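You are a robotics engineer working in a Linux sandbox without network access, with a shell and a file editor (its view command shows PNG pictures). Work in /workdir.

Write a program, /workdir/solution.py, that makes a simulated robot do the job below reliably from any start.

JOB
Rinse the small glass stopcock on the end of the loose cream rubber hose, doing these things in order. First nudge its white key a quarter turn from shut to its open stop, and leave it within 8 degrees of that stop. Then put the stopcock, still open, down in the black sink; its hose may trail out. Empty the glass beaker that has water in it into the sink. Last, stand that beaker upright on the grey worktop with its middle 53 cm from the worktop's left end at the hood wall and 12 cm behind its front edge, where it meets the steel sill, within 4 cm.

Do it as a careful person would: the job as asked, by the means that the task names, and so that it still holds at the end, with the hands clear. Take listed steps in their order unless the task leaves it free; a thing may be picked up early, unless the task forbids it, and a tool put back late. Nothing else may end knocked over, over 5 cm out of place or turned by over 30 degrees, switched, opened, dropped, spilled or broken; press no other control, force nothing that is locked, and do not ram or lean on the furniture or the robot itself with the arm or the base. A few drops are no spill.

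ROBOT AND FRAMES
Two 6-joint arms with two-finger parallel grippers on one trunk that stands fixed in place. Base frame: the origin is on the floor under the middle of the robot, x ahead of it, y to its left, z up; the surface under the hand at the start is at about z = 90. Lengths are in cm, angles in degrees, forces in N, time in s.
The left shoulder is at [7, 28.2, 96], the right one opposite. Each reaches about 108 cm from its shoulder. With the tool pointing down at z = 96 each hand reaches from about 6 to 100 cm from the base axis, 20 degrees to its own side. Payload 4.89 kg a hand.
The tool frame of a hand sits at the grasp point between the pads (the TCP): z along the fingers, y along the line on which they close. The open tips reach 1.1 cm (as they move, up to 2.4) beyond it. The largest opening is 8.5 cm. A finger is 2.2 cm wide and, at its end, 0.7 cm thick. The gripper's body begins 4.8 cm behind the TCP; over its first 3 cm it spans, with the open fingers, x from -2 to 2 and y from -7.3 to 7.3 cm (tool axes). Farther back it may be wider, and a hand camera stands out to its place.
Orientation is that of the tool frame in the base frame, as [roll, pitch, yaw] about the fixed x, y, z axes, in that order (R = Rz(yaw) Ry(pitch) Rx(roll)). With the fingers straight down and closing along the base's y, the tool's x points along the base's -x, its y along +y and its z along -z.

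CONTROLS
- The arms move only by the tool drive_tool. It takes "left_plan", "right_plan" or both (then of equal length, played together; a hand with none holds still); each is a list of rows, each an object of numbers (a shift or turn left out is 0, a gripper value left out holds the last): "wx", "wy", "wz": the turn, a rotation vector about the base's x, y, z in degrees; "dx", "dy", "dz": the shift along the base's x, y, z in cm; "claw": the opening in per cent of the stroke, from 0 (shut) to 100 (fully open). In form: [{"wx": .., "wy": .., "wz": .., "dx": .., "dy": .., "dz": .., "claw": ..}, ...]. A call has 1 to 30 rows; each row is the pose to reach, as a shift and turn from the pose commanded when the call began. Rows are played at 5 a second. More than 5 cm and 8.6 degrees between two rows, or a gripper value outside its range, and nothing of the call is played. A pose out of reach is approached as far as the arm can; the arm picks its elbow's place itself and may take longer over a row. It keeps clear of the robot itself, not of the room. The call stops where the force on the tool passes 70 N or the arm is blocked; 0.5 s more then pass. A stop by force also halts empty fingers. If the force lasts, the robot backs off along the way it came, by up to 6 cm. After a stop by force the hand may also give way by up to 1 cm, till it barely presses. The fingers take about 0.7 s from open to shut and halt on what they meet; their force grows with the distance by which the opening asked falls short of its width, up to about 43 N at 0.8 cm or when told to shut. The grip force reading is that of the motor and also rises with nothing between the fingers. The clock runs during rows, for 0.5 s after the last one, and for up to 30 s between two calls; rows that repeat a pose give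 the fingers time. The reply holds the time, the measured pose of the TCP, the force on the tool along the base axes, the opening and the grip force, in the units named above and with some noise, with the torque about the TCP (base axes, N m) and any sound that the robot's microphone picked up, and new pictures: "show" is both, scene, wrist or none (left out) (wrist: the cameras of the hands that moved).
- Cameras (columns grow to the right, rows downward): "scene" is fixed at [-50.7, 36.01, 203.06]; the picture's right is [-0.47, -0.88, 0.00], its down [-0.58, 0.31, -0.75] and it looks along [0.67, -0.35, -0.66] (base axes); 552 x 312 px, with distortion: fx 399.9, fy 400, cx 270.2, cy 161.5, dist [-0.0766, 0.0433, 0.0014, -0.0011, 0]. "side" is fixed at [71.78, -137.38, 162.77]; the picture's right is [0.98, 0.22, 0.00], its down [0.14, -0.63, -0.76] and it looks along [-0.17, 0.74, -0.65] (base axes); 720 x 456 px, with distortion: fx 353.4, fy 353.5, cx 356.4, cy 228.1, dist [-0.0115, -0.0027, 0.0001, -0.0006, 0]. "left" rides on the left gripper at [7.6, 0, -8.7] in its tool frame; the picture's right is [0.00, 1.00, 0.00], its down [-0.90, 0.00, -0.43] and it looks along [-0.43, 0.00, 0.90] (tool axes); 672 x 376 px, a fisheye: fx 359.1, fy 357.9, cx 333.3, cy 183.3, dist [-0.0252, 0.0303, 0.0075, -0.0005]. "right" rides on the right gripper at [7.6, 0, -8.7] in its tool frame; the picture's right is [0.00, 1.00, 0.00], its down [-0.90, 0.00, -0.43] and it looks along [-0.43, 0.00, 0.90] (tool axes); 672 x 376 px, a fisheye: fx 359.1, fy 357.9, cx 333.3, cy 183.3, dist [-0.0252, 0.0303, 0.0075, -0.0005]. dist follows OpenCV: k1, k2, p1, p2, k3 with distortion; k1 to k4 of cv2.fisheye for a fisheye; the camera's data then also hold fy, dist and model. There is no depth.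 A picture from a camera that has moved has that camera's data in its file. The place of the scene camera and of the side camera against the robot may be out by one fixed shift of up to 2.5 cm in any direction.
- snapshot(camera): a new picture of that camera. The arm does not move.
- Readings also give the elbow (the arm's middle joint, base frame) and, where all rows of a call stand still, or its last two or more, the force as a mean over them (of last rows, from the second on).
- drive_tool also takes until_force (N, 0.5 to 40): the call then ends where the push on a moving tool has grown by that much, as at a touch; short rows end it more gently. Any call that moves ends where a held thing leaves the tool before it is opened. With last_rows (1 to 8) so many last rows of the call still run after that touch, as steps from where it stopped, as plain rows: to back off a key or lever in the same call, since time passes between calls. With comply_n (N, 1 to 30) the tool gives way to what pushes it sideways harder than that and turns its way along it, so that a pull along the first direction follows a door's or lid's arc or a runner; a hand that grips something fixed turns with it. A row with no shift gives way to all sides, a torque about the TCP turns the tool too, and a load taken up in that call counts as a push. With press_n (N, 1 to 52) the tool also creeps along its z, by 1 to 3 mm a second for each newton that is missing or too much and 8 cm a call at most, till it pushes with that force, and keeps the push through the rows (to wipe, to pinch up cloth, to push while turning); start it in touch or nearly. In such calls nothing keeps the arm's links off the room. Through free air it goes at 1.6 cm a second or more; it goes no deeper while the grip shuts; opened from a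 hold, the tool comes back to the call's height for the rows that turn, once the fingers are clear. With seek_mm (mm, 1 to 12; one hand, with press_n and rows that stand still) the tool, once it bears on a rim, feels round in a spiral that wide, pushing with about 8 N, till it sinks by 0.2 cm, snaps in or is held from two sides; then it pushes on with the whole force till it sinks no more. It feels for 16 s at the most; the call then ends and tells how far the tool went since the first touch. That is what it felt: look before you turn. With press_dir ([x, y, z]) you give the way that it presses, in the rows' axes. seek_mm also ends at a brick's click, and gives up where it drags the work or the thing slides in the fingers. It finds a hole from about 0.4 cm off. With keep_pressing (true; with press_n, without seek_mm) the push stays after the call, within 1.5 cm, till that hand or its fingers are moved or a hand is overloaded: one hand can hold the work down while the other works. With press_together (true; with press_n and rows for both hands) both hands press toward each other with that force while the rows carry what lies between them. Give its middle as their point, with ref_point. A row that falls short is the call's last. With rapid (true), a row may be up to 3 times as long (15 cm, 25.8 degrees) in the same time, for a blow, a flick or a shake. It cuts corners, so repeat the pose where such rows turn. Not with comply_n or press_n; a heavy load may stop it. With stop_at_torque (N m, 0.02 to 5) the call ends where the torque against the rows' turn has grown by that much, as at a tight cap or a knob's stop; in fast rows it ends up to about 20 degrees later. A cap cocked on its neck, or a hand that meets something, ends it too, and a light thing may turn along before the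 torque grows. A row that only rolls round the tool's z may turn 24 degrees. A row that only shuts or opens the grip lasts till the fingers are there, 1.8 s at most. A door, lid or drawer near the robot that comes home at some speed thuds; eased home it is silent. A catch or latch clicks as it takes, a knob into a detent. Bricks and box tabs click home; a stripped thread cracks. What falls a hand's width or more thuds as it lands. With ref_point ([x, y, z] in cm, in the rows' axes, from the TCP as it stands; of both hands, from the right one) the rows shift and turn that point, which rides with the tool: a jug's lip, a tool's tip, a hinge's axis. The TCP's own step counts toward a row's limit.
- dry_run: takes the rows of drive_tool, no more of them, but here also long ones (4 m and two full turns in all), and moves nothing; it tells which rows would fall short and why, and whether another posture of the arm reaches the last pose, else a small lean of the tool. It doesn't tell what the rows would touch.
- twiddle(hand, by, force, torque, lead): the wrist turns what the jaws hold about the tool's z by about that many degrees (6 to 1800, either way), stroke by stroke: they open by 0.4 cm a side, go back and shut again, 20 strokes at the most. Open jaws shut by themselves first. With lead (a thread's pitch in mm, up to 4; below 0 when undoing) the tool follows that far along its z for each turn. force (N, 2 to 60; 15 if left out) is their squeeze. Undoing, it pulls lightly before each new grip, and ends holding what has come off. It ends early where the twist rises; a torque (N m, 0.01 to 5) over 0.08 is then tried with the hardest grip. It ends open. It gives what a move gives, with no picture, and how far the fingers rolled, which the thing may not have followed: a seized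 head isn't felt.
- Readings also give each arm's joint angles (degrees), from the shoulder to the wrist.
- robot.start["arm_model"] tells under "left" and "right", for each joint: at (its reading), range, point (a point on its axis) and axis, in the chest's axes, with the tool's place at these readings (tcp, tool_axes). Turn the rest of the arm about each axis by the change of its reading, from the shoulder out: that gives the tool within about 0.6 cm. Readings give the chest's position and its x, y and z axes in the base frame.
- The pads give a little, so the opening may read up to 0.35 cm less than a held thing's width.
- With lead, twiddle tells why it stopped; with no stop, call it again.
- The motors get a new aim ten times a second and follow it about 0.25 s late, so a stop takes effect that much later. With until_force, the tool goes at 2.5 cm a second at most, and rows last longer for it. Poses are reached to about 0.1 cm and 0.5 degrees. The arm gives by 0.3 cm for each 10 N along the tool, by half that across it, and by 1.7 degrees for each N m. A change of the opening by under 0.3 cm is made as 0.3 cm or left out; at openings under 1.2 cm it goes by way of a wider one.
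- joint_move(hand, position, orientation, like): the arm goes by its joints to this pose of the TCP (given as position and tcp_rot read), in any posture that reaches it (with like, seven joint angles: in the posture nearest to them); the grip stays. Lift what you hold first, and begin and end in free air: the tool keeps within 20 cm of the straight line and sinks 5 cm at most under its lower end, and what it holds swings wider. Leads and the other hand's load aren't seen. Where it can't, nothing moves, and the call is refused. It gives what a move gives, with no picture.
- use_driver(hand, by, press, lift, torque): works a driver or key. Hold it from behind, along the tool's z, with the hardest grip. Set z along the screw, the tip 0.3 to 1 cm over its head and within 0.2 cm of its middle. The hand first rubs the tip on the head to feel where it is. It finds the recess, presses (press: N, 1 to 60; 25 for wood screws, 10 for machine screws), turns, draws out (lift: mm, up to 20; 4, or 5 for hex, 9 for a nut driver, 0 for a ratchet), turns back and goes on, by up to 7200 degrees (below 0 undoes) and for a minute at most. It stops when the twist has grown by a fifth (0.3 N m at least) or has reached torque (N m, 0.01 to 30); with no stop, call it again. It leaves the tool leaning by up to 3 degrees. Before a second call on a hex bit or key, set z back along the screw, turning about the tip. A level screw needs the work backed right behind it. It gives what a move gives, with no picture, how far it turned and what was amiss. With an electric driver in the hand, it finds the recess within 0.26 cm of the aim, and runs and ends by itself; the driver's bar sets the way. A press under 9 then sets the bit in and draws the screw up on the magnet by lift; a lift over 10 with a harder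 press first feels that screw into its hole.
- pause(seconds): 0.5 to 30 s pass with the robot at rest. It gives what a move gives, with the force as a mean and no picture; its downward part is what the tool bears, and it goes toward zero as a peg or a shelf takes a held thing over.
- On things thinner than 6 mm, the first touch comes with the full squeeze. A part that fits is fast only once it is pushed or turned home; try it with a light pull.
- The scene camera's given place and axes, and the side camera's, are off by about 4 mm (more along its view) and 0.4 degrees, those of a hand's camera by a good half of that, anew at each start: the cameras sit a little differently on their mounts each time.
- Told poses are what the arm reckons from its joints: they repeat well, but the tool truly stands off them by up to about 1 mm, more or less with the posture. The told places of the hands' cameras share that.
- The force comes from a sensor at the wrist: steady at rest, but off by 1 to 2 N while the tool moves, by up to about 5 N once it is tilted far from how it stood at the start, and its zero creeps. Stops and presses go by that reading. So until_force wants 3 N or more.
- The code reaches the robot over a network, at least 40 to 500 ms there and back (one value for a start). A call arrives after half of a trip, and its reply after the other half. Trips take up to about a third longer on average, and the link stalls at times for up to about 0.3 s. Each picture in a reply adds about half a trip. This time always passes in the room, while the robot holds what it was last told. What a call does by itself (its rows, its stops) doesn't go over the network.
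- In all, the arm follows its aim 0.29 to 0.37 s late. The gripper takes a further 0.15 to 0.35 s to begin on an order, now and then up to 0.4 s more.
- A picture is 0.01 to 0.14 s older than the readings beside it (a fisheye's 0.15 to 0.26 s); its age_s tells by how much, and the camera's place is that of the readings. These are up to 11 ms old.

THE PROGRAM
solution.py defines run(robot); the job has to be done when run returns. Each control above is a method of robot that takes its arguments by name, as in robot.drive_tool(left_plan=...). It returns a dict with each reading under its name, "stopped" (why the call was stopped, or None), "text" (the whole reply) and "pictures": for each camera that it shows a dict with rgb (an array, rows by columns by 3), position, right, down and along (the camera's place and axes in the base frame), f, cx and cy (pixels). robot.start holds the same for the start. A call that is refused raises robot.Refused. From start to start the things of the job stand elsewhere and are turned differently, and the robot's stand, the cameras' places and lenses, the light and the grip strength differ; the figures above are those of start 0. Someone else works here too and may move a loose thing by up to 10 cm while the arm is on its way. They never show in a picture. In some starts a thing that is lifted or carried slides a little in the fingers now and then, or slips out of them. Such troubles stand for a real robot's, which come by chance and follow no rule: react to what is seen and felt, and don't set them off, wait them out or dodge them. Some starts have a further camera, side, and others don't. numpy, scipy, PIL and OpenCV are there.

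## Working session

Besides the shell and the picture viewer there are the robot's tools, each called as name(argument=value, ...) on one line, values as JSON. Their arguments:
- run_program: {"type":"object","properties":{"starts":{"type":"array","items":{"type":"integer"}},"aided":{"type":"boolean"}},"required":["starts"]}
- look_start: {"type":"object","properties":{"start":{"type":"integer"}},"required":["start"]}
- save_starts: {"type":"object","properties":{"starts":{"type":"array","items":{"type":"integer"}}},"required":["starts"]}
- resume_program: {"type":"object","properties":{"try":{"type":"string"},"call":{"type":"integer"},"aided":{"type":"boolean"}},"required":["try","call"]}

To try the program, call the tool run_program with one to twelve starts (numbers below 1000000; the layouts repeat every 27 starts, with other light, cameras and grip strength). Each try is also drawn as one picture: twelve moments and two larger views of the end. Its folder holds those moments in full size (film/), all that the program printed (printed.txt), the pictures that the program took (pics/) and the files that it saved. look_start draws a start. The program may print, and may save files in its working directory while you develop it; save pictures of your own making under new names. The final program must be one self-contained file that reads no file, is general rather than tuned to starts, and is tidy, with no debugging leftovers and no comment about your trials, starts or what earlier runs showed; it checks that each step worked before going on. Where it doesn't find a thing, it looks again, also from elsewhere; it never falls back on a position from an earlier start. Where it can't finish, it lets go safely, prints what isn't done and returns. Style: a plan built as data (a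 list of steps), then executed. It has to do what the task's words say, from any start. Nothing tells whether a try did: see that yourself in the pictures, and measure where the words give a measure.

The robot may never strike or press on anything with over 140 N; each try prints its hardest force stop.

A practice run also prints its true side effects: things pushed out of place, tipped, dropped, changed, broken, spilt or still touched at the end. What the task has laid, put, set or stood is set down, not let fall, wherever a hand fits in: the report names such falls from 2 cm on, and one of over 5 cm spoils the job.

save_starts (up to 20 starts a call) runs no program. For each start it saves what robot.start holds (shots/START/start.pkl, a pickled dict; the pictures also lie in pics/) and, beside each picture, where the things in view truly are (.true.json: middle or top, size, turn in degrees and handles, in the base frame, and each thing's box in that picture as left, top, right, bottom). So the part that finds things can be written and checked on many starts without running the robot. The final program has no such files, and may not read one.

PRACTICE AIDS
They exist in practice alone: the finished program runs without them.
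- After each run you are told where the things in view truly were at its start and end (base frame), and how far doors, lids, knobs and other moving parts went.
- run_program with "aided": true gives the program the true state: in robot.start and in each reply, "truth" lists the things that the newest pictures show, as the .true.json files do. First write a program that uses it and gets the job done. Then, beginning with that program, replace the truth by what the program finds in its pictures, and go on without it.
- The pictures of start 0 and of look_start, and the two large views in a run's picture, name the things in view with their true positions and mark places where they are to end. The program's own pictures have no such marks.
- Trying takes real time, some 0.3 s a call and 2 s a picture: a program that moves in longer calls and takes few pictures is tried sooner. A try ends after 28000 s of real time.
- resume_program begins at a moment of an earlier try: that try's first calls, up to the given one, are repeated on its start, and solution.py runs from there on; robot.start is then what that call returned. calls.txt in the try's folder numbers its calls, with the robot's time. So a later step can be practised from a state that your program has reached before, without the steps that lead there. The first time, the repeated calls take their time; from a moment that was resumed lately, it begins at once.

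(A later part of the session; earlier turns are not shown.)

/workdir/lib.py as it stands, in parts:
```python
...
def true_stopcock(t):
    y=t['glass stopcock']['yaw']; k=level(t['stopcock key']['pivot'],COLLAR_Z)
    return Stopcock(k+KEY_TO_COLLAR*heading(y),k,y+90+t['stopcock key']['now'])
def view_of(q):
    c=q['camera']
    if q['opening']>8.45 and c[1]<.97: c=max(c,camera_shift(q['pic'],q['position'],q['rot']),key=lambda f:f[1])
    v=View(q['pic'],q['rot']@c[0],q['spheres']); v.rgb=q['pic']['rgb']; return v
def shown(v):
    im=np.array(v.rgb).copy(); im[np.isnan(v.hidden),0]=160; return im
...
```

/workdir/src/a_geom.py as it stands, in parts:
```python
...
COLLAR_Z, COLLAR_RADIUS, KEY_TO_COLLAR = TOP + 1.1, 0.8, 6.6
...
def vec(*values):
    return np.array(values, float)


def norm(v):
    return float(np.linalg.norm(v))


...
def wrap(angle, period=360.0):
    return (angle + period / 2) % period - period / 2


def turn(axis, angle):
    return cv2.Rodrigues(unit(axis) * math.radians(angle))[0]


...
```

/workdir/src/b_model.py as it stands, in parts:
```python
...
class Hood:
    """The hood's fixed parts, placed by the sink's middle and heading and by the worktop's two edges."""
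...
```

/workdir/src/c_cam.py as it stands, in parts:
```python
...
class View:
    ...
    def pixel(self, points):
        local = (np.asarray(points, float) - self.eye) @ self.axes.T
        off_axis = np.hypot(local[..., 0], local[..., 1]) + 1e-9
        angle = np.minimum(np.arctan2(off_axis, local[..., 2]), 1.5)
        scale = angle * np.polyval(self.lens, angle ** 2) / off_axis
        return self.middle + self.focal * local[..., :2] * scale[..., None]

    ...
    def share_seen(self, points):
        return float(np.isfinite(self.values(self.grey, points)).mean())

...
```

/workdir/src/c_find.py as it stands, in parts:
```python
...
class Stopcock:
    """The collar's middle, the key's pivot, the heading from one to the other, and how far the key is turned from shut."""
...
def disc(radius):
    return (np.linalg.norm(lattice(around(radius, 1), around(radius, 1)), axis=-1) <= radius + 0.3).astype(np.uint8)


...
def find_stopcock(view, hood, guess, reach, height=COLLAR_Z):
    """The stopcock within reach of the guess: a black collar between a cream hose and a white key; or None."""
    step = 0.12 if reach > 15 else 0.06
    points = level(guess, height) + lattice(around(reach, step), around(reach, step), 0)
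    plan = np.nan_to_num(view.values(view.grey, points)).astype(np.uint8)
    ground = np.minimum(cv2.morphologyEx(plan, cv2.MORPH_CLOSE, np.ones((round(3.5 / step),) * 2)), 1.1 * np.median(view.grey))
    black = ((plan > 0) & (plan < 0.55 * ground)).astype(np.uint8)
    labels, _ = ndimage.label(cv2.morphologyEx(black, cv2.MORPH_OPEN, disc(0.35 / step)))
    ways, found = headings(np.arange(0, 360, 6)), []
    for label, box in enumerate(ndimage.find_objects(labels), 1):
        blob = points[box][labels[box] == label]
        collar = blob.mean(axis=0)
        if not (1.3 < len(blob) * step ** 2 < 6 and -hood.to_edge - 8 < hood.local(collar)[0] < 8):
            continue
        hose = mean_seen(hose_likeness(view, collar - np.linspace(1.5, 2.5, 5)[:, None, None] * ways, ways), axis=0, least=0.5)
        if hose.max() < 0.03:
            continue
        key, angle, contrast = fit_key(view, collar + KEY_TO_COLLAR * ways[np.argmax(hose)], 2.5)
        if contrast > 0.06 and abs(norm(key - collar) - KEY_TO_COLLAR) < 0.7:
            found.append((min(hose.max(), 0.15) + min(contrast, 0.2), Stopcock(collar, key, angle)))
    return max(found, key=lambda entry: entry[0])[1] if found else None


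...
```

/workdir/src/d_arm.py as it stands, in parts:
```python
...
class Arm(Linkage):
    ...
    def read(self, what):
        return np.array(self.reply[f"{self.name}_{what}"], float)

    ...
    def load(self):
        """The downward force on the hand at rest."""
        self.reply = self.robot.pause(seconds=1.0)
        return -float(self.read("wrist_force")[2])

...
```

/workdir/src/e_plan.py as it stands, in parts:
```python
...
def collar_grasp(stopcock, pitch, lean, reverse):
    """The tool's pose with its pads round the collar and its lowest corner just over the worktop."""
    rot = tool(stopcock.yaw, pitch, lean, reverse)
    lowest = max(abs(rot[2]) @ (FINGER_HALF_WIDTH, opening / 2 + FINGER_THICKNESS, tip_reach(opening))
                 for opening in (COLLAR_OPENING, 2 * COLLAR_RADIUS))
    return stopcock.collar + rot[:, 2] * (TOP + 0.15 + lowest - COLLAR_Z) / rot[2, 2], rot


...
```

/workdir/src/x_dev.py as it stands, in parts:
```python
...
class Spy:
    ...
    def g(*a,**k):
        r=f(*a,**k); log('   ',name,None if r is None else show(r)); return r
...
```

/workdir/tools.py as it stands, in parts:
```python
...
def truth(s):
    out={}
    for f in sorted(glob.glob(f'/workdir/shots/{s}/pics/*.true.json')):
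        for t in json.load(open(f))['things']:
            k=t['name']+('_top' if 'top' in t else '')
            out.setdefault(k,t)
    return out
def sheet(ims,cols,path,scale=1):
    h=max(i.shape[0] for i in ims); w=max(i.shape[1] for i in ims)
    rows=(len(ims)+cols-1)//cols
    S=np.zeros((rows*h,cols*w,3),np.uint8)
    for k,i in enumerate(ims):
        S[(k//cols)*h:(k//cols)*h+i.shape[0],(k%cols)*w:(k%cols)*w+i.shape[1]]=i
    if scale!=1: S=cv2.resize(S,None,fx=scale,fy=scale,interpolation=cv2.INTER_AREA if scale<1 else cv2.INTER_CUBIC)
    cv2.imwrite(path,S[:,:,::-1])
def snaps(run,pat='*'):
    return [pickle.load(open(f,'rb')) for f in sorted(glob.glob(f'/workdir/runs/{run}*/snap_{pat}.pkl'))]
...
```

```bash
cd /workdir; tail -22 runs/010_start100/log.txt | cut -c1-190; echo; grep -v '^c[0-9]* t' runs/010_start98/log.txt | cut -c1-150 | head -50
```

```text
c16 t27.5 grasp_collar.travel l [58.82, -2.35, 97.69] F [0.4, -0.5, 0.0] o 3.44 
c18 snap 6 left make_room.grasp_collar TRUE key [59.5, -8.6, 92.2] 0.0 yaw -84.0 tilt 0 bk [53.3, 7.6, 95.6]
c19 t31.7 make_room.grasp_collar l [58.8, -2.33, 92.68] F [0.3, -0.1, -0.1] o 3.44 
c20 t33.3 make_room.grasp_collar l [58.8, -2.33, 92.69] F [0.3, 0.0, -0.1] o 1.67 
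c21 t35.7 open_key.make_room l [62.29, -5.85, 93.14] F [0.1, 0.2, -1.6] o 1.67 
c22 t37.5 open_key.make_room l [62.3, -5.91, 92.68] F [0.0, -0.3, -0.3] o 1.67 
c23 t38.8 open_key.make_room l [62.32, -5.89, 92.69] F [0.0, -0.1, -0.3] o 3.44 
c24 t40.8 open_key.make_room l [62.3, -5.87, 99.66] F [0.3, -0.1, -0.8] o 3.44 
    plan_key_turn (1.87, 'left', (35, -20, False), (0, 0, 0))
c25 t47.4 close_look.travel l [62.92, -9.63, 105.36] F [-0.3, 0.0, -0.4] o 8.51 
c26 t49.6 close_look.travel l [63.09, -10.66, 107.06] F [0.1, 0.3, -0.3] o 8.51 
c28 snap 7 left open_key.close_look TRUE key [62.9, -11.8, 92.8] 0.0 yaw -84.0 tilt 7 bk [53.3, 7.6, 95.6]
    camera_shift ([-0.11, 0.28, 0.14], 1.0)
    find_stopcock ('collar', [62.38, -5.28], 'key', [62.84, -11.9], 'yaw', -86.0, 'turned', 2.0)
    trace_hose (3, -1)
c30 snap 8 right open_key.close_look TRUE key [62.9, -11.8, 92.8] 0.0 yaw -84.0 tilt 7 bk [53.3, 7.6, 95.6]
    find_beaker ([64.19, -3.97], 0.27)
    find_beaker ([64.91, -2.85], 0.3)
c31 t56.0 grasp_collar.travel l [63.05, -3.61, 98.25] F [-1.3, -1.0, 0.5] o 3.4 
c33 snap 9 left open_key.grasp_collar TRUE key [62.9, -11.8, 92.8] 0.0 yaw -84.0 tilt 7 bk [53.3, 7.6, 95.6]
c34 t60.3 open_key.grasp_collar l [63.05, -3.6, 93.25] F [-1.1, -0.8, 0.8] o 3.4 
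c35 t61.6 open_key.grasp_collar l [63.09, -3.55, 93.41] F [-0.9, 0.4, 4.7] o 0.0 

c3 snap 1 left survey TRUE key [41.7, 2.4, 92.2] 0.0 yaw -5.0 tilt 0 bk [50.3, 16.6, 95.6]
    camera_shift ([-0.29, -0.11, -0.26], 0.54)
    find_hood ([62.48, 38.19, 0.0], [0.13, 32.6, 14.7])
c6 snap 2 right survey.seek_stopcock TRUE key [41.7, 2.4, 92.2] 0.0 yaw -5.0 tilt 0 bk [50.3, 16.6, 95.6]
    camera_shift ([-0.03, 0.42, 0.77], 1.0)
    find_stopcock None
c9 snap 3 right survey.seek_stopcock TRUE key [41.7, 2.4, 92.2] 0.0 yaw -5.0 tilt 0 bk [50.3, 16.6, 95.6]
    find_stopcock ('collar', [35.04, 2.62], 'key', [41.55, 2.21], 'yaw', -3.6, 'turned', 0.6)
    trace_hose (10, -45)
c12 snap 4 left survey.seek_beaker TRUE key [41.7, 2.4, 92.2] 0.0 yaw -5.0 tilt 0 bk [50.3, 16.6, 95.6]
    camera_shift ([-0.21, -0.07, -0.35], 0.58)
    find_beaker ([49.67, 16.82], 0.53)
    plan_key_turn (2.5, 'right', (35, 0, False), (2, 10, 315))
c16 snap 5 right open_key.close_look TRUE key [41.7, 2.4, 92.2] 0.0 yaw -5.0 tilt 0 bk [50.3, 16.6, 95.6]
    find_stopcock None
c19 snap 6 right close_look.seek_stopcock TRUE key [41.7, 2.4, 92.2] 0.0 yaw -5.0 tilt 0 bk [50.3, 16.6, 95.6]
    find_stopcock None
c22 snap 7 right close_look.seek_stopcock TRUE key [41.7, 2.4, 92.2] 0.0 yaw -5.0 tilt 0 bk [50.3, 16.6, 95.6]
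    find_stopcock ('collar', [35.03, 2.54], 'key', [41.51, 2.18], 'yaw', -3.2, 'turned', 0.2)
    trace_hose (10, -46)
    plan_key_turn (2.5, 'right', (35, 0, False), (2, 10, 315))
c25 snap 8 right open_key.close_look TRUE key [41.7, 2.4, 92.2] 0.0 yaw -5.0 tilt 0 bk [50.3, 16.6, 95.6]
    find_stopcock None
c28 snap 9 right close_look.seek_stopcock TRUE key [41.7, 2.4, 92.2] 0.0 yaw -5.0 tilt 0 bk [50.3, 16.6, 95.6]
    find_stopcock None
c31 snap 10 right close_look.seek_stopcock TRUE key [41.7, 2.4, 92.2] 0.0 yaw -5.0 tilt 0 bk [50.3, 16.6, 95.6]
    find_stopcock ('collar', [35.03, 2.65], 'key', [41.54, 2.16], 'yaw', -4.3, 'turned', 1.3)
    trace_hose (10, -43)
    plan_key_turn (2.5, 'right', (35, 0, False), (2, 10, 315))
c34 snap 11 right open_key.close_look TRUE key [41.7, 2.4, 92.2] 0.0 yaw -5.0 tilt 0 bk [50.3, 16.6, 95.6]
    find_stopcock None
c37 snap 12 right close_look.seek_stopcock TRUE key [41.7, 2.4, 92.2] 0.0 yaw -5.0 tilt 0 bk [50.3, 16.6, 95.6]
    find_stopcock None
c40 snap 13 right close_look.seek_stopcock TRUE key [41.7, 2.4, 92.2] 0.0 yaw -5.0 tilt 0 bk [50.3, 16.6, 95.6]
    find_stopcock ('collar', [35.04, 2.61], 'key', [41.56, 2.12], 'yaw', -4.3, 'turned', 1.3)
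    trace_hose (9, -39)
    plan_key_turn (2.5, 'right', (35, 0, False), (2, 10, 315))
c43 snap 14 right open_key.close_look TRUE key [41.7, 2.4, 92.2] 0.0 yaw -5.0 tilt 0 bk [50.3, 16.6, 95.6]
    find_stopcock None
c46 snap 15 right close_look.seek_stopcock TRUE key [41.7, 2.4, 92.2] 0.0 yaw -5.0 tilt 0 bk [50.3, 16.6, 95.6]
    find_stopcock None
c49 snap 16 right close_look.seek_stopcock TRUE key [41.7, 2.4, 92.2] 0.0 yaw -5.0 tilt 0 bk [50.3, 16.6, 95.6]
    find_stopcock ('collar', [35.05, 2.54], 'key', [41.62, 2.09], 'yaw', -3.9, 'turned', 0.9)
    trace_hose (9, -40)
    plan_key_turn (2.5, 'right', (35, 0, False), (2, 10, 315))
c52 snap 17 right open_key.close_look TRUE key [41.7, 2.4, 92.2] 0.0 yaw -5.0 tilt 0 bk [50.3, 16.6, 95.6]
    find_stopcock None
c55 snap 18 right close_look.seek_stopcock TRUE key [41.7, 2.4, 92.2] 0.0 yaw -5.0 tilt 0 bk [50.3, 16.6, 95.6]
    find_stopcock None
c58 snap 19 right close_look.seek_stopcock TRUE key [41.7, 2.4, 92.2] 0.0 yaw -5.0 tilt 0 bk [50.3, 16.6, 95.6]
```

View /workdir/runs/010_start81/film.png

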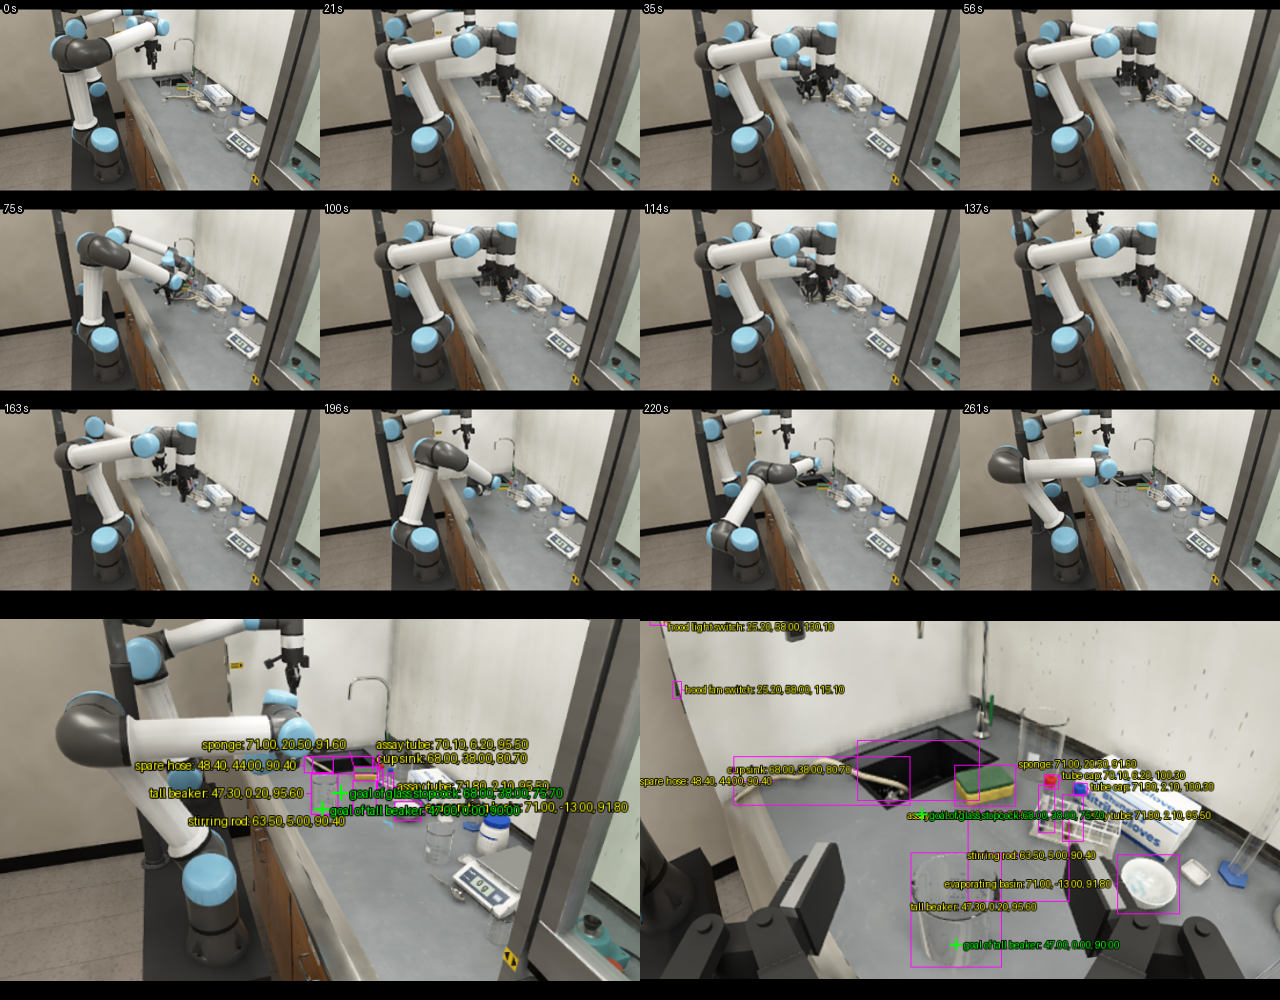

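```bash
cd /workdir; python - <<'E'
from lib import *
a=snaps('010_start100'); b=snaps('010_start98')
ims=[shown(view_of(q)) for q in (a[1],a[3],a[6],a[8],b[1],b[4])]
sheet(ims,2,'v/a.png')
E
head -16 runs/010_start100/log.txt | cut -c1-150
```

```text
c1 t1.8 survey l [38.01, 24.99, 127.96] F [0.0, 0.1, -0.7] o 8.51 
c3 snap 1 left survey TRUE key [59.5, -8.6, 92.2] 0.0 yaw -84.0 tilt 0 bk [53.3, 7.6, 95.6]
    camera_shift ([-0.19, 0.17, 0.16], 0.9)
    find_hood ([72.69, 33.03, 0.0], [-0.63, 32.6, 14.7])
c4 t5.0 seek_stopcock.travel r [44.09, -18.73, 122.98] F [0.0, -0.3, 0.1] o 8.51 
c6 snap 2 right survey.seek_stopcock TRUE key [59.5, -8.6, 92.2] 0.0 yaw -84.0 tilt 0 bk [53.3, 7.6, 95.6]
    camera_shift ([0.07, 0.16, 0.13], 1.0)
    find_stopcock ('collar', [58.49, -2.38], 'key', [59.39, -8.84], 'yaw', -82.1, 'turned', -2.9)
    trace_hose (11, -25)
c7 t8.6 seek_beaker.travel l [50.53, 17.27, 125.94] F [-0.3, 0.5, -0.1] o 8.51 
c9 snap 3 left survey.seek_beaker TRUE key [59.5, -8.6, 92.2] 0.0 yaw -84.0 tilt 0 bk [53.3, 7.6, 95.6]
    camera_shift ([-0.19, 0.19, 0.21], 0.58)
    find_beaker ([53.23, 7.59], 0.55)
    plan_key_turn (0.09, 'left', (25, -20, False), (0, 0, 0))
    plan_key_turn (-inf, None, None, None)
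    plan_key_turn (0.71, 'left', (5, 20, True), (2, 20, 45))
```

View /workdir/v/a.png

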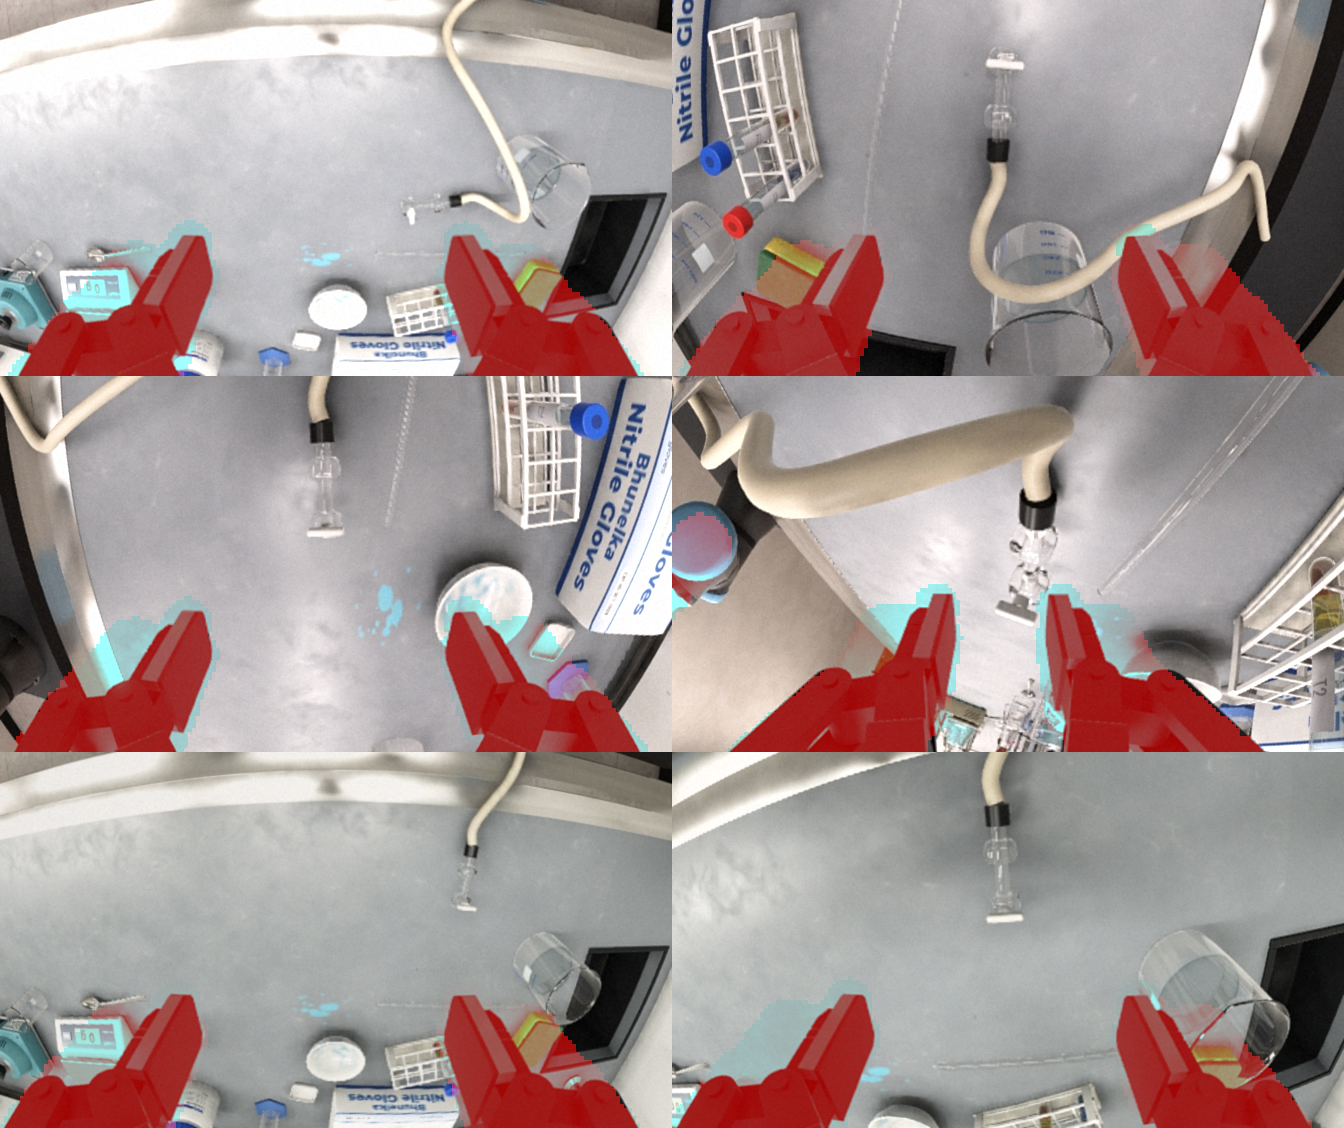

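```bash
cd /workdir; python - <<'E'
from lib import *
s=Stopcock(vec(0,0,COLLAR_Z),vec(6.6,0,COLLAR_Z),90)
for p in (0,5,15,25,35,45):
    print(p,[round(float((s.collar-collar_grasp(s,p,l,False)[0])@collar_grasp(s,p,l,False)[1][:,2]),2) for l in (0,10,15,20)])
b=snaps('010_start98'); ims=[]
for q in (b[1],b[4]):
    v=view_of(q); p=v.pixel(vec(35.1,2.9,91.1)).astype(int)
    ims.append(cv2.resize(np.array(v.rgb)[max(0,p[1]-30):p[1]+50,p[0]-40:p[0]+40],None,fx=5,fy=5,interpolation=cv2.INTER_NEAREST))
    print(np.median(v.grey),v.grey[p[1],p[0]-16:p[0]+16:2].round())
sheet(ims,2,'v/a.png')
E
```

```text
0 [1.4, 1.65, 1.85, 2.05]
5 [1.5, 1.75, 1.95, 2.15]
15 [1.67, 1.93, 2.13, 2.34]
25 [1.82, 2.11, 2.33, 2.55]
35 [1.96, 2.3, 2.55, 2.79]
45 [2.11, 2.53, 2.81, 3.1]
167.39447 [152. 145. 138. 135. 114.  47.  36.  83. 106.  85.  38.  64. 128. 136.
 138. 141.]
159.4761 [120. 119.  95.  38.  37.  73.  87.  92. 100.  62.  31.  25.  26.  25.
  40.  83.]
```

View /workdir/v/a.png

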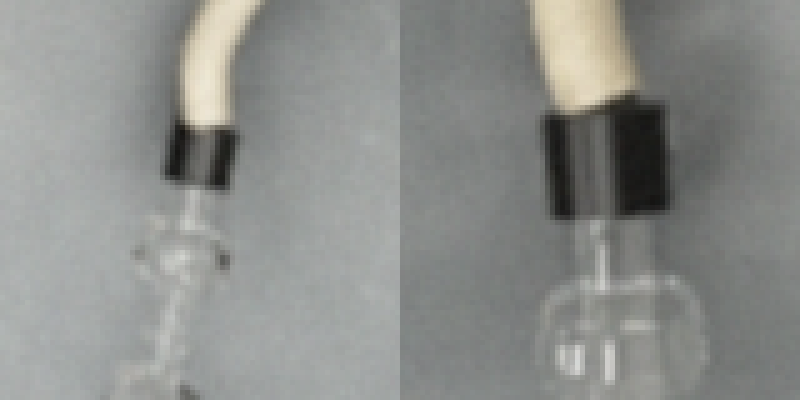

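```bash
cd /workdir; python - <<'E'
import re
p='src/c_find.py'; s=open(p).read()
s=s.replace("""    black = ((plan > 0) & (plan < 0.55 * ground)).astype(np.uint8)
""","""    black = cv2.morphologyEx(((plan > 0) & (plan < 0.55 * ground)).astype(np.uint8), cv2.MORPH_CLOSE, disc(0.5 / step))
""")
open(p,'w').write(s)
E
cat > reg_sc.py <<'E'
from lib import *
import os,sys
rows=[]
for run in sorted(glob.glob('runs/0[0-9][0-9]_start*')):
    if int(run[5:8])<int(os.environ.get('FROM',9)): continue
    for f in sorted(glob.glob(run+'/snap_*.pkl')):
        if not('close_look' in f or 'seek_stopcock' in f): continue
        q=pickle.load(open(f,'rb')); k=q['known']
        if 'stopcock key' not in k or k['glass stopcock']['tilt']>20: continue
        T=true_stopcock(k); v=view_of(q)
        if v.share_seen(np.array([T.key,T.collar,T.collar-2.5*T.along]))<1: continue
        far='seek' in f
        r=find_stopcock(v,Hood(*q['hood']),q['position'] if far else T.key,40 if far else 14)
        if r is None: print('MISS',f,q['name'],q['position'].round()); continue
        d=(r.collar-T.collar)@turn(Z,T.yaw); e=(r.key-T.key)@turn(Z,T.yaw)
        rows.append((far,norm(q['position']-T.key),*d[:2],*e[:2],wrap(r.turned-T.turned,180)))
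        if not far and rows[-1][1]<25 and(abs(d).max()>.3 or abs(e).max()>.2 or abs(rows[-1][-1])>4): print(f,np.round(rows[-1],2))
r=np.array(rows)
for name,m in(('far',r[:,0]==1),('close',(r[:,0]==0)&(r[:,1]<25)),('other',(r[:,0]==0)&(r[:,1]>=25))):
    if m.any(): print(name,m.sum(),'mean',r[m,2:].mean(0).round(2),'sd',r[m,2:].std(0).round(2),'max',abs(r[m,2:]).max(0).round(2))
E
python - < reg_sc.py
```

```text
runs/009_start36/snap_04_close_look.pkl [ 0.000e+00  1.598e+01  1.000e-02  2.700e-01 -2.000e-02  1.300e-01
  7.200e+00]
MISS runs/010_start100/snap_05_close_look.pkl right [ 44. -55. 120.]
MISS runs/010_start100/snap_08_close_look.pkl right [ 44. -55. 120.]
MISS runs/010_start106/snap_10_close_look.pkl right [ 35. -45. 120.]
runs/010_start107/snap_09_close_look.pkl [ 0.   16.72 -0.18  0.08 -0.21  0.09  0.89]
MISS runs/010_start87/snap_05_close_look.pkl left [ 39.  24. 124.]
runs/010_start92/snap_09_close_look.pkl [ 0.   16.71 -0.14 -0.12 -0.21 -0.14  0.11]
MISS runs/010_start99/snap_10_close_look.pkl right [ 40. -50. 120.]
far 23 mean [ 0.05 -0.2  -0.04 -0.15  0.89] sd [0.12 0.22 0.14 0.17 1.62] max [0.27 0.48 0.28 0.38 4.44]
close 28 mean [ 0.05  0.04 -0.01  0.01  0.71] sd [0.1  0.1  0.09 0.08 1.52] max [0.25 0.27 0.21 0.19 7.2 ]
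other 18 mean [-0.06 -0.13  0.08 -0.01 -2.88] sd [ 0.26  0.3   0.2   0.52 13.94] max [ 0.62  0.59  0.44  1.83 59.11]
```

```bash
cd /workdir; for r in runs/010_start{81,82,99,92,87,96,106,107}; do echo $r; grep -E 'snap .* (left|right) .*(survey TRUE|grasp_collar|lay_stopcock TRUE|take_beaker|empty_beaker TRUE|stand_beaker TRUE)' $r/log.txt | sed -e 's/.*TRUE//' | uniq | cut -c1-100 | tr -d ' ' | tr '\n' ' '; echo; grep find_beaker $r/log.txt | sed 's/.*], //;s/)//' | tr '\n' ' '; echo; grep -E 'sound|hear' $r/log.txt | cut -c1-200; done
```

```text
runs/010_start81
key[48.4,-0.2,92.2]0.0yaw-125.0tilt0bk[55.1,15.7,95.6] key[48.5,-5.2,92.2]0.0yaw-124.0tilt0bk[55.1,15.7,95.6] key[48.4,-5.2,92.2]90.0yaw-125.0tilt0bk[55.1,15.7,95.6] key[63.7,44.6,78.0]90.0yaw99.0tilt55bk[55.1,15.7,95.6] key[63.7,44.6,78.0]90.0yaw99.0tilt55bk[70.8,33.4,103.8] key[63.7,44.6,78.0]90.0yaw99.0tilt55bk[47.3,0.2,95.6] 
0.49 0.18 0.54 0.25 0.24 0.24 0.37 0.5 0.48 0.43 0.42 0.38 
runs/010_start82
key[60.0,-11.3,92.2]0.0yaw-87.0tilt0bk[58.1,11.3,95.6] key[60.1,-11.3,92.2]90.0yaw-87.0tilt0bk[58.1,11.3,95.6] key[80.7,28.8,77.8]90.0yaw-47.0tilt58bk[58.1,11.3,95.6] key[80.7,28.8,77.8]90.0yaw-47.0tilt58bk[76.1,27.9,103.8] key[80.7,28.8,77.8]90.0yaw-47.0tilt58bk[52.0,-5.2,95.6] 
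0.49 0.18 0.34 0.14 0.14 0.48 0.5 0.53 0.55 0.37 
runs/010_start99
key[50.4,4.0,92.2]0.0yaw165.0tilt0bk[56.9,15.7,95.6] key[50.3,4.0,92.2]88.4yaw165.0tilt0bk[56.9,15.7,95.6] key[68.1,41.4,78.2]88.4yaw68.0tilt49bk[56.9,15.7,95.6] key[68.1,41.4,78.2]88.4yaw68.0tilt49bk[70.4,32.9,103.7] key[68.1,41.4,78.2]88.4yaw68.0tilt49bk[46.6,-0.3,95.6] 
0.42 0.18 0.53 0.18 0.48 0.45 0.45 0.45 0.43 0.39 
runs/010_start92
key[52.6,-19.9,92.2]0.0yaw-41.0tilt0bk[58.3,19.2,95.6] key[52.6,-20.0,92.2]90.0yaw-42.0tilt0bk[58.3,19.2,95.6] key[79.8,42.2,78.0]90.0yaw-17.0tilt29bk[58.3,19.2,95.6] key[79.8,42.2,78.0]90.0yaw-17.0tilt29bk[70.1,35.5,103.8] key[79.8,42.2,78.0]90.0yaw-17.0tilt29bk[52.2,4.9,95.6] 
0.46 0.03 0.01 0.19 0.27 0.42 0.49 0.5 0.5 0.44 
runs/010_start87
key[50.6,-17.2,92.2]0.0yaw90.0tilt0bk[45.9,11.2,95.6] key[50.5,-17.2,92.2]90.0yaw90.0tilt0bk[45.9,11.2,95.6] key[68.0,36.1,78.2]90.0yaw-23.0tilt39bk[45.9,11.2,95.6] key[68.0,36.1,78.2]90.0yaw-23.0tilt39bk[66.6,33.0,103.8] key[68.0,36.1,78.2]90.0yaw-23.0tilt39bk[42.9,-0.3,95.6] 
0.52 0.44 0.12 0.0 0.46 0.47 0.41 0.42 0.37 
runs/010_start96
key[55.9,-15.9,92.2]0.0yaw113.0tilt0bk[57.4,17.5,95.6] key[55.9,-15.9,92.2]90.0yaw113.0tilt0bk[57.4,17.5,95.6] key[75.8,38.0,78.0]90.0yaw-4.0tilt31bk[57.4,17.5,95.6] key[75.8,38.0,78.0]90.0yaw-4.0tilt31bk[71.2,33.3,103.7] key[75.8,38.0,78.0]90.0yaw-4.0tilt31bk[47.4,0.1,95.6] 
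0.52 0.45 0.17 0.0 0.47 0.52 0.52 0.54 0.55 
runs/010_start106
key[39.3,-3.0,92.2]0.0yaw-126.0tilt0bk[44.0,16.7,95.6] key[39.1,-2.9,92.2]86.8yaw-126.0tilt0bk[44.0,16.7,95.6] key[62.9,50.0,77.9]86.8yaw89.0tilt53bk[44.0,16.7,95.6] key[62.9,50.0,77.9]86.8yaw89.0tilt53bk[66.1,38.3,103.8] key[62.9,50.0,77.9]86.8yaw89.0tilt53bk[42.0,5.1,95.6] 
0.55 0.2 0.15 0.21 0.41 0.52 0.48 0.49 0.5 0.39 
runs/010_start107
key[45.1,-15.4,92.2]0.0yaw-106.0tilt0bk[52.4,20.2,95.6] key[45.0,-15.4,92.2]90.0yaw-107.0tilt0bk[52.4,20.2,95.6] key[61.3,50.0,78.0]90.0yaw101.0tilt48bk[52.4,20.2,95.6] key[61.3,50.0,78.0]90.0yaw101.0tilt48bk[66.5,38.0,102.0] key[61.3,50.0,78.0]90.0yaw102.0tilt48bk[42.4,4.9,95.6] 
0.49 0.12 0.0 0.15 0.12 0.54 0.43 0.45 0.47 0.36 
```

```bash
cd /workdir; tail -28 runs/010_start107/log.txt | cut -c1-150; python - <<'E'
from lib import *
a=snaps('010_start107'); b=snaps('010_start96')
for q in a[-3:]+b[-3:]: print(q['tag'],q['known']['tall beaker'],q['position'].round(1))
sheet([np.array(q['pic']['rgb']) for q in (a[-3],b[-3],a[-2],b[-2])],2,'v/a.png')
E
```

```text
    find_beaker ([52.25, 20.06], 0.47)
c83 t158.3 empty_beaker.take_beaker r [48.42, 15.45, 96.81] F [-5.7, 1.0, -1.8] o 8.51 
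c84 t162.2 empty_beaker.take_beaker r [52.25, 20.02, 96.82] F [-6.4, 0.8, -1.3] o 8.51 
c85 t164.3 empty_beaker.take_beaker r [52.26, 20.06, 96.82] F [-6.3, 0.6, -1.3] o 7.74 
c86 t166.4 empty_beaker.take_beaker r [52.23, 20.07, 98.3] F [-6.2, 1.3, -5.0] o 7.71 
c87 t168.6 empty_beaker.take_beaker r [52.26, 20.05, 105.04] F [-5.7, 0.7, -5.2] o 7.71 
c88 t172.5 empty_beaker r [66.06, 37.69, 104.96] F [-6.1, 0.4, -5.0] o 7.71 
c89 t174.2 empty_beaker r [66.06, 37.69, 104.98] F [-6.4, 0.4, -5.0] o 7.71 
c91 snap 19 right empty_beaker TRUE key [61.3, 50.0, 78.0] 90.0 yaw 101.0 tilt 48 bk [66.5, 38.0, 102.0]
c92 t181.0 empty_beaker r [66.91, 36.55, 104.97] F [-6.6, 0.8, -4.6] o 7.71 
c93 t186.4 empty_beaker r [65.01, 39.26, 105.04] F [-6.1, 0.0, -3.2] o 7.71 
c94 t188.2 empty_beaker r [64.16, 40.43, 104.97] F [-6.1, 0.2, -2.9] o 7.71 
c95 t189.9 empty_beaker r [64.16, 40.43, 104.99] F [-6.0, 0.3, -3.0] o 7.71 
c96 t191.6 empty_beaker r [64.16, 40.43, 104.99] F [-5.9, 0.2, -3.0] o 7.71 
c97 t196.9 empty_beaker r [66.76, 36.76, 104.95] F [-6.0, 0.6, -2.9] o 7.71 
c98 t198.5 empty_beaker r [66.09, 37.71, 104.99] F [-6.2, 0.3, -3.2] o 7.71 
c99 t200.2 empty_beaker r [66.09, 37.71, 104.96] F [-6.4, 0.3, -3.5] o 7.71 
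c100 t205.5 stand_beaker.put_beaker_down r [42.72, 5.29, 104.99] F [-5.8, 0.7, -2.7] o 7.71 
c101 t206.6 stand_beaker.put_beaker_down r [42.35, 4.69, 105.03] F [-5.9, 0.7, -2.8] o 7.71 
c103 snap 20 right stand_beaker.put_beaker_down TRUE key [61.3, 50.0, 78.0] 90.0 yaw 102.0 tilt 48 bk [42.4, 4.8, 102.6]
c104 t213.4 stand_beaker.put_beaker_down r [42.36, 4.7, 98.82] F [-6.4, 0.8, -2.5] o 7.71 
c105 t215.2 stand_beaker.put_beaker_down r [42.39, 4.75, 97.98] F [-6.4, 1.4, -2.0] o 7.71 stopped in row 5 (right hand): the force on the tool change
c106 t216.6 stand_beaker.put_beaker_down r [42.29, 4.73, 98.0] F [-6.1, 0.7, -1.1] o 8.51 
c107 t219.9 stand_beaker.put_beaker_down r [36.56, -2.19, 97.99] F [-6.0, 1.1, -1.4] o 8.51 
c108 t221.8 stand_beaker.put_beaker_down r [33.94, -5.29, 106.99] F [-5.8, 1.2, -1.8] o 8.51 
c110 snap 21 right stand_beaker TRUE key [61.3, 50.0, 78.0] 90.0 yaw 102.0 tilt 48 bk [42.4, 4.9, 95.6]
    find_beaker ([42.22, 4.92], 0.36)
c111 t225.4 stand_beaker r [33.98, -5.29, 119.03] F [-6.0, 0.8, -1.8] o 8.51 
empty_beaker {'name': 'tall beaker', 'centre': [66.5, 38.0, 102.0], 'size': [8.6, 8.6, 11.1], 'yaw': -100.0, 'tilt': 9, 'foot_top_z': [95.6, 108.5]} [ 66.1  37.7 105. ]
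stand_beaker.put_beaker_down {'name': 'tall beaker', 'centre': [42.4, 4.8, 102.6], 'size': [8.6, 8.6, 11.1], 'yaw': -86.0, 'tilt': 2, 'foot_top_z': [96.9, 108.4]} [ 42.3   4.7 105. ]
stand_beaker {'name': 'tall beaker', 'centre': [42.4, 4.9, 95.6], 'size': [8.6, 8.6, 11.1], 'yaw': -85.0, 'tilt': 0, 'foot_top_z': [90.0, 101.1]} [ 34.   -5.2 107. ]
empty_beaker {'name': 'tall beaker', 'centre': [71.2, 33.3, 103.7], 'size': [8.6, 8.6, 11.1], 'yaw': 73.0, 'tilt': 8, 'foot_top_z': [97.4, 110.0]} [ 71.1  33.1 105. ]
stand_beaker.put_beaker_down {'name': 'tall beaker', 'centre': [47.5, 0.1, 103.7], 'size': [8.6, 8.6, 11.1], 'yaw': 87.0, 'tilt': 0, 'foot_top_z': [98.1, 109.3]} [ 47.5   0.  105. ]
stand_beaker {'name': 'tall beaker', 'centre': [47.4, 0.1, 95.6], 'size': [8.6, 8.6, 11.1], 'yaw': 88.0, 'tilt': 0, 'foot_top_z': [90.0, 101.1]} [ 39.1 -10.  105.9]
```

View /workdir/v/a.png

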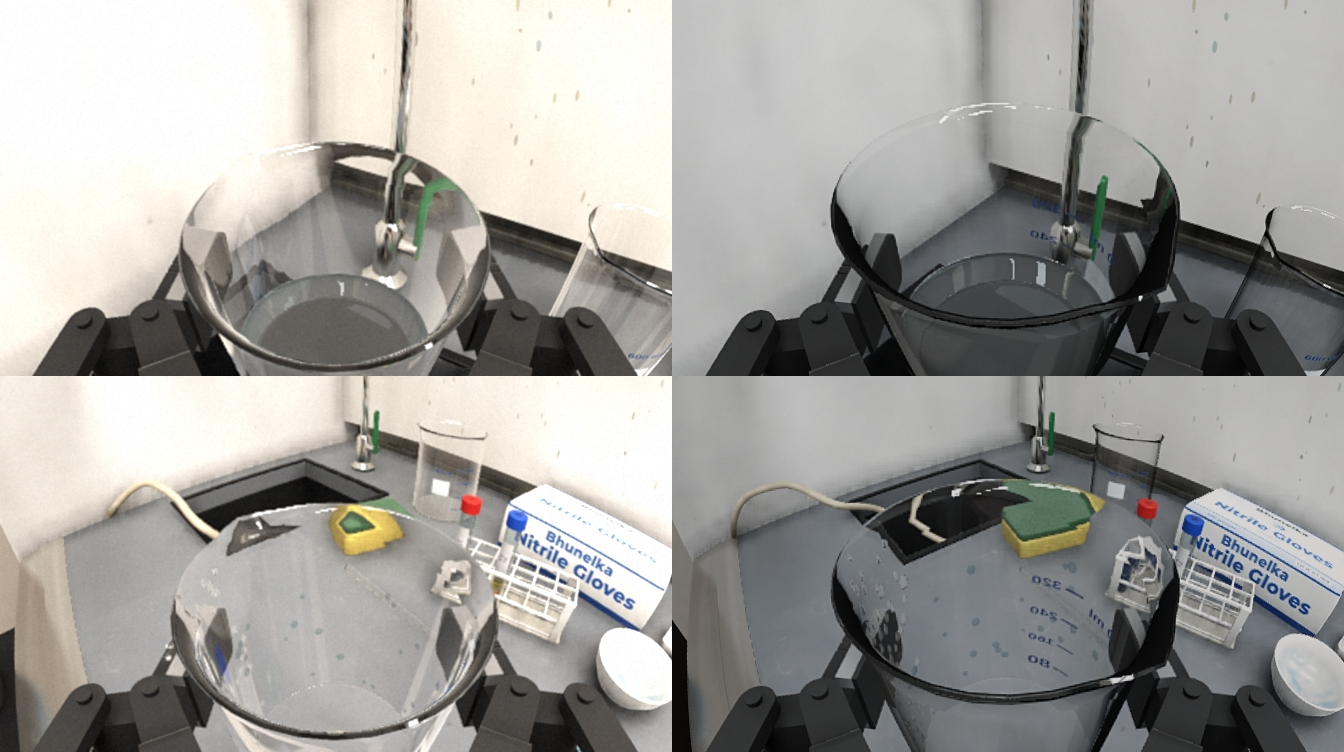

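```bash
cd /workdir; python - <<'E'
from lib import *
for s in range(27):
    t=truth(s); h=t['spare hose']; g=t['glass stopcock']
    print(s,g['tilt'],g['centre'][2],h.get('foot_top_z'),h.get('size'),end=' | ' if s%2==0 else '\n')
print()
for q in snaps('010_start81'):
    k=q['known']; print(q['tag'][-12:],k.get('small rack',{}).get('centre'),k.get('small rack',{}).get('yaw'),end='; ')
ims=[]
for s in (81,82,99,92,87,106):
    q=snaps(f'010_start{s}','*_lay_stopcock')[-1]; ims.append(shown(view_of(q)))
sheet(ims,2,'v/a.png')
E
```

```text
0 0 91.1 None None | 1 0 91.1 None None
2 0 91.1 None None | Traceback (most recent call last):
  File "<stdin>", line 3, in <module>
KeyError: 'spare hose'
```

View /workdir/v/a.png

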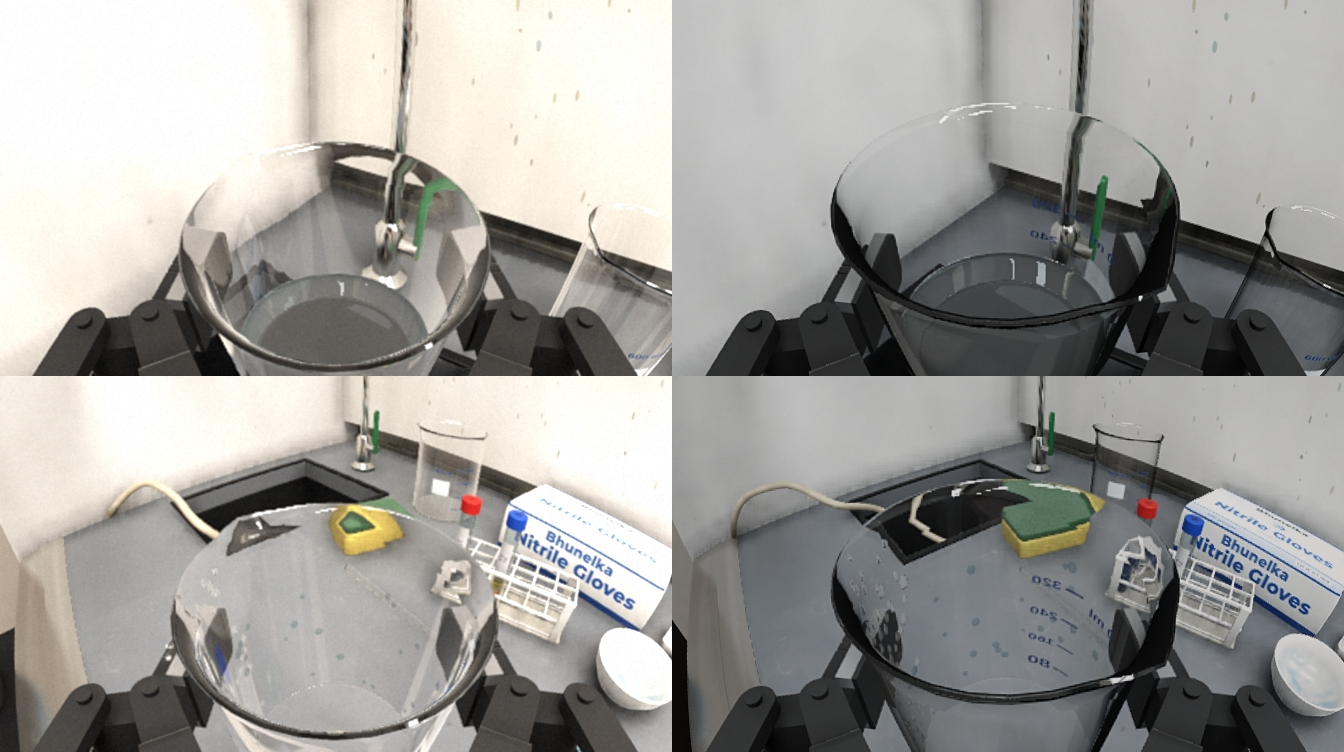

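```bash
cd /workdir; python - <<'E'
from lib import *
print([(s,truth(s)['glass stopcock']['tilt'],truth(s).get('spare hose',{}).get('centre',[0,0,0])[2]) for s in range(27)])
print(truth(19)['spare hose'])
for q in snaps('010_start81'):
    k=q['known']; print(q['tag'][-12:],k.get('assay tube',{}).get('yaw'),end='; ')
ims=[]
for s in (81,82,99,92,87,106):
    q=snaps(f'010_start{s}','*_lay_stopcock')[-1]; ims.append(shown(view_of(q)))
sheet(ims,2,'v/a.png')
E
```

```text
[(0, 0, 92.8), (1, 0, 89.7), (2, 0, 88.9), (3, 0, 0), (4, 0, 91.7), (5, 0, 91.6), (6, 0, 0), (7, 0, 89.2), (8, 0, 92.0), (9, 0, 92.1), (10, 0, 88.4), (11, 0, 86.9), (12, 0, 86.2), (13, 0, 92.0), (14, 0, 87.6), (15, 0, 0), (16, 0, 91.6), (17, 0, 88.9), (18, 0, 91.4), (19, 0, 94.1), (20, 0, 87.1), (21, 0, 88.9), (22, 0, 88.0), (23, 0, 89.0), (24, 0, 91.2), (25, 0, 91.4), (26, 0, 92.1)]
{'name': 'spare hose', 'centre': [46.6, -0.2, 94.1], 'corners': [[58.7, -1.4, 91.1], [58.9, 4.5, 95.2], [29.5, 1.6, 90.5], [34.9, -4.5, 90.5]], 'top_z': 99.5, 'box': [63, 32, 129, 251]}
survey -90.0; eek_stopcock -90.0; .seek_beaker -90.0; m.close_look -90.0; m.close_look -90.0; grasp_collar -90.0; y.close_look -80.0; y.close_look -80.0; grasp_collar -80.0; key.view_key -80.0; key.view_key -80.0; k.close_look -80.0; k.close_look -80.0; grasp_collar -80.0; lay_stopcock -80.0; lay_stopcock -80.0; lay_stopcock -80.0; .take_beaker -80.0; .take_beaker -80.0; .take_beaker -80.0; .take_beaker -80.0; empty_beaker -80.0; _beaker_down -80.0; stand_beaker -80.0; 
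```

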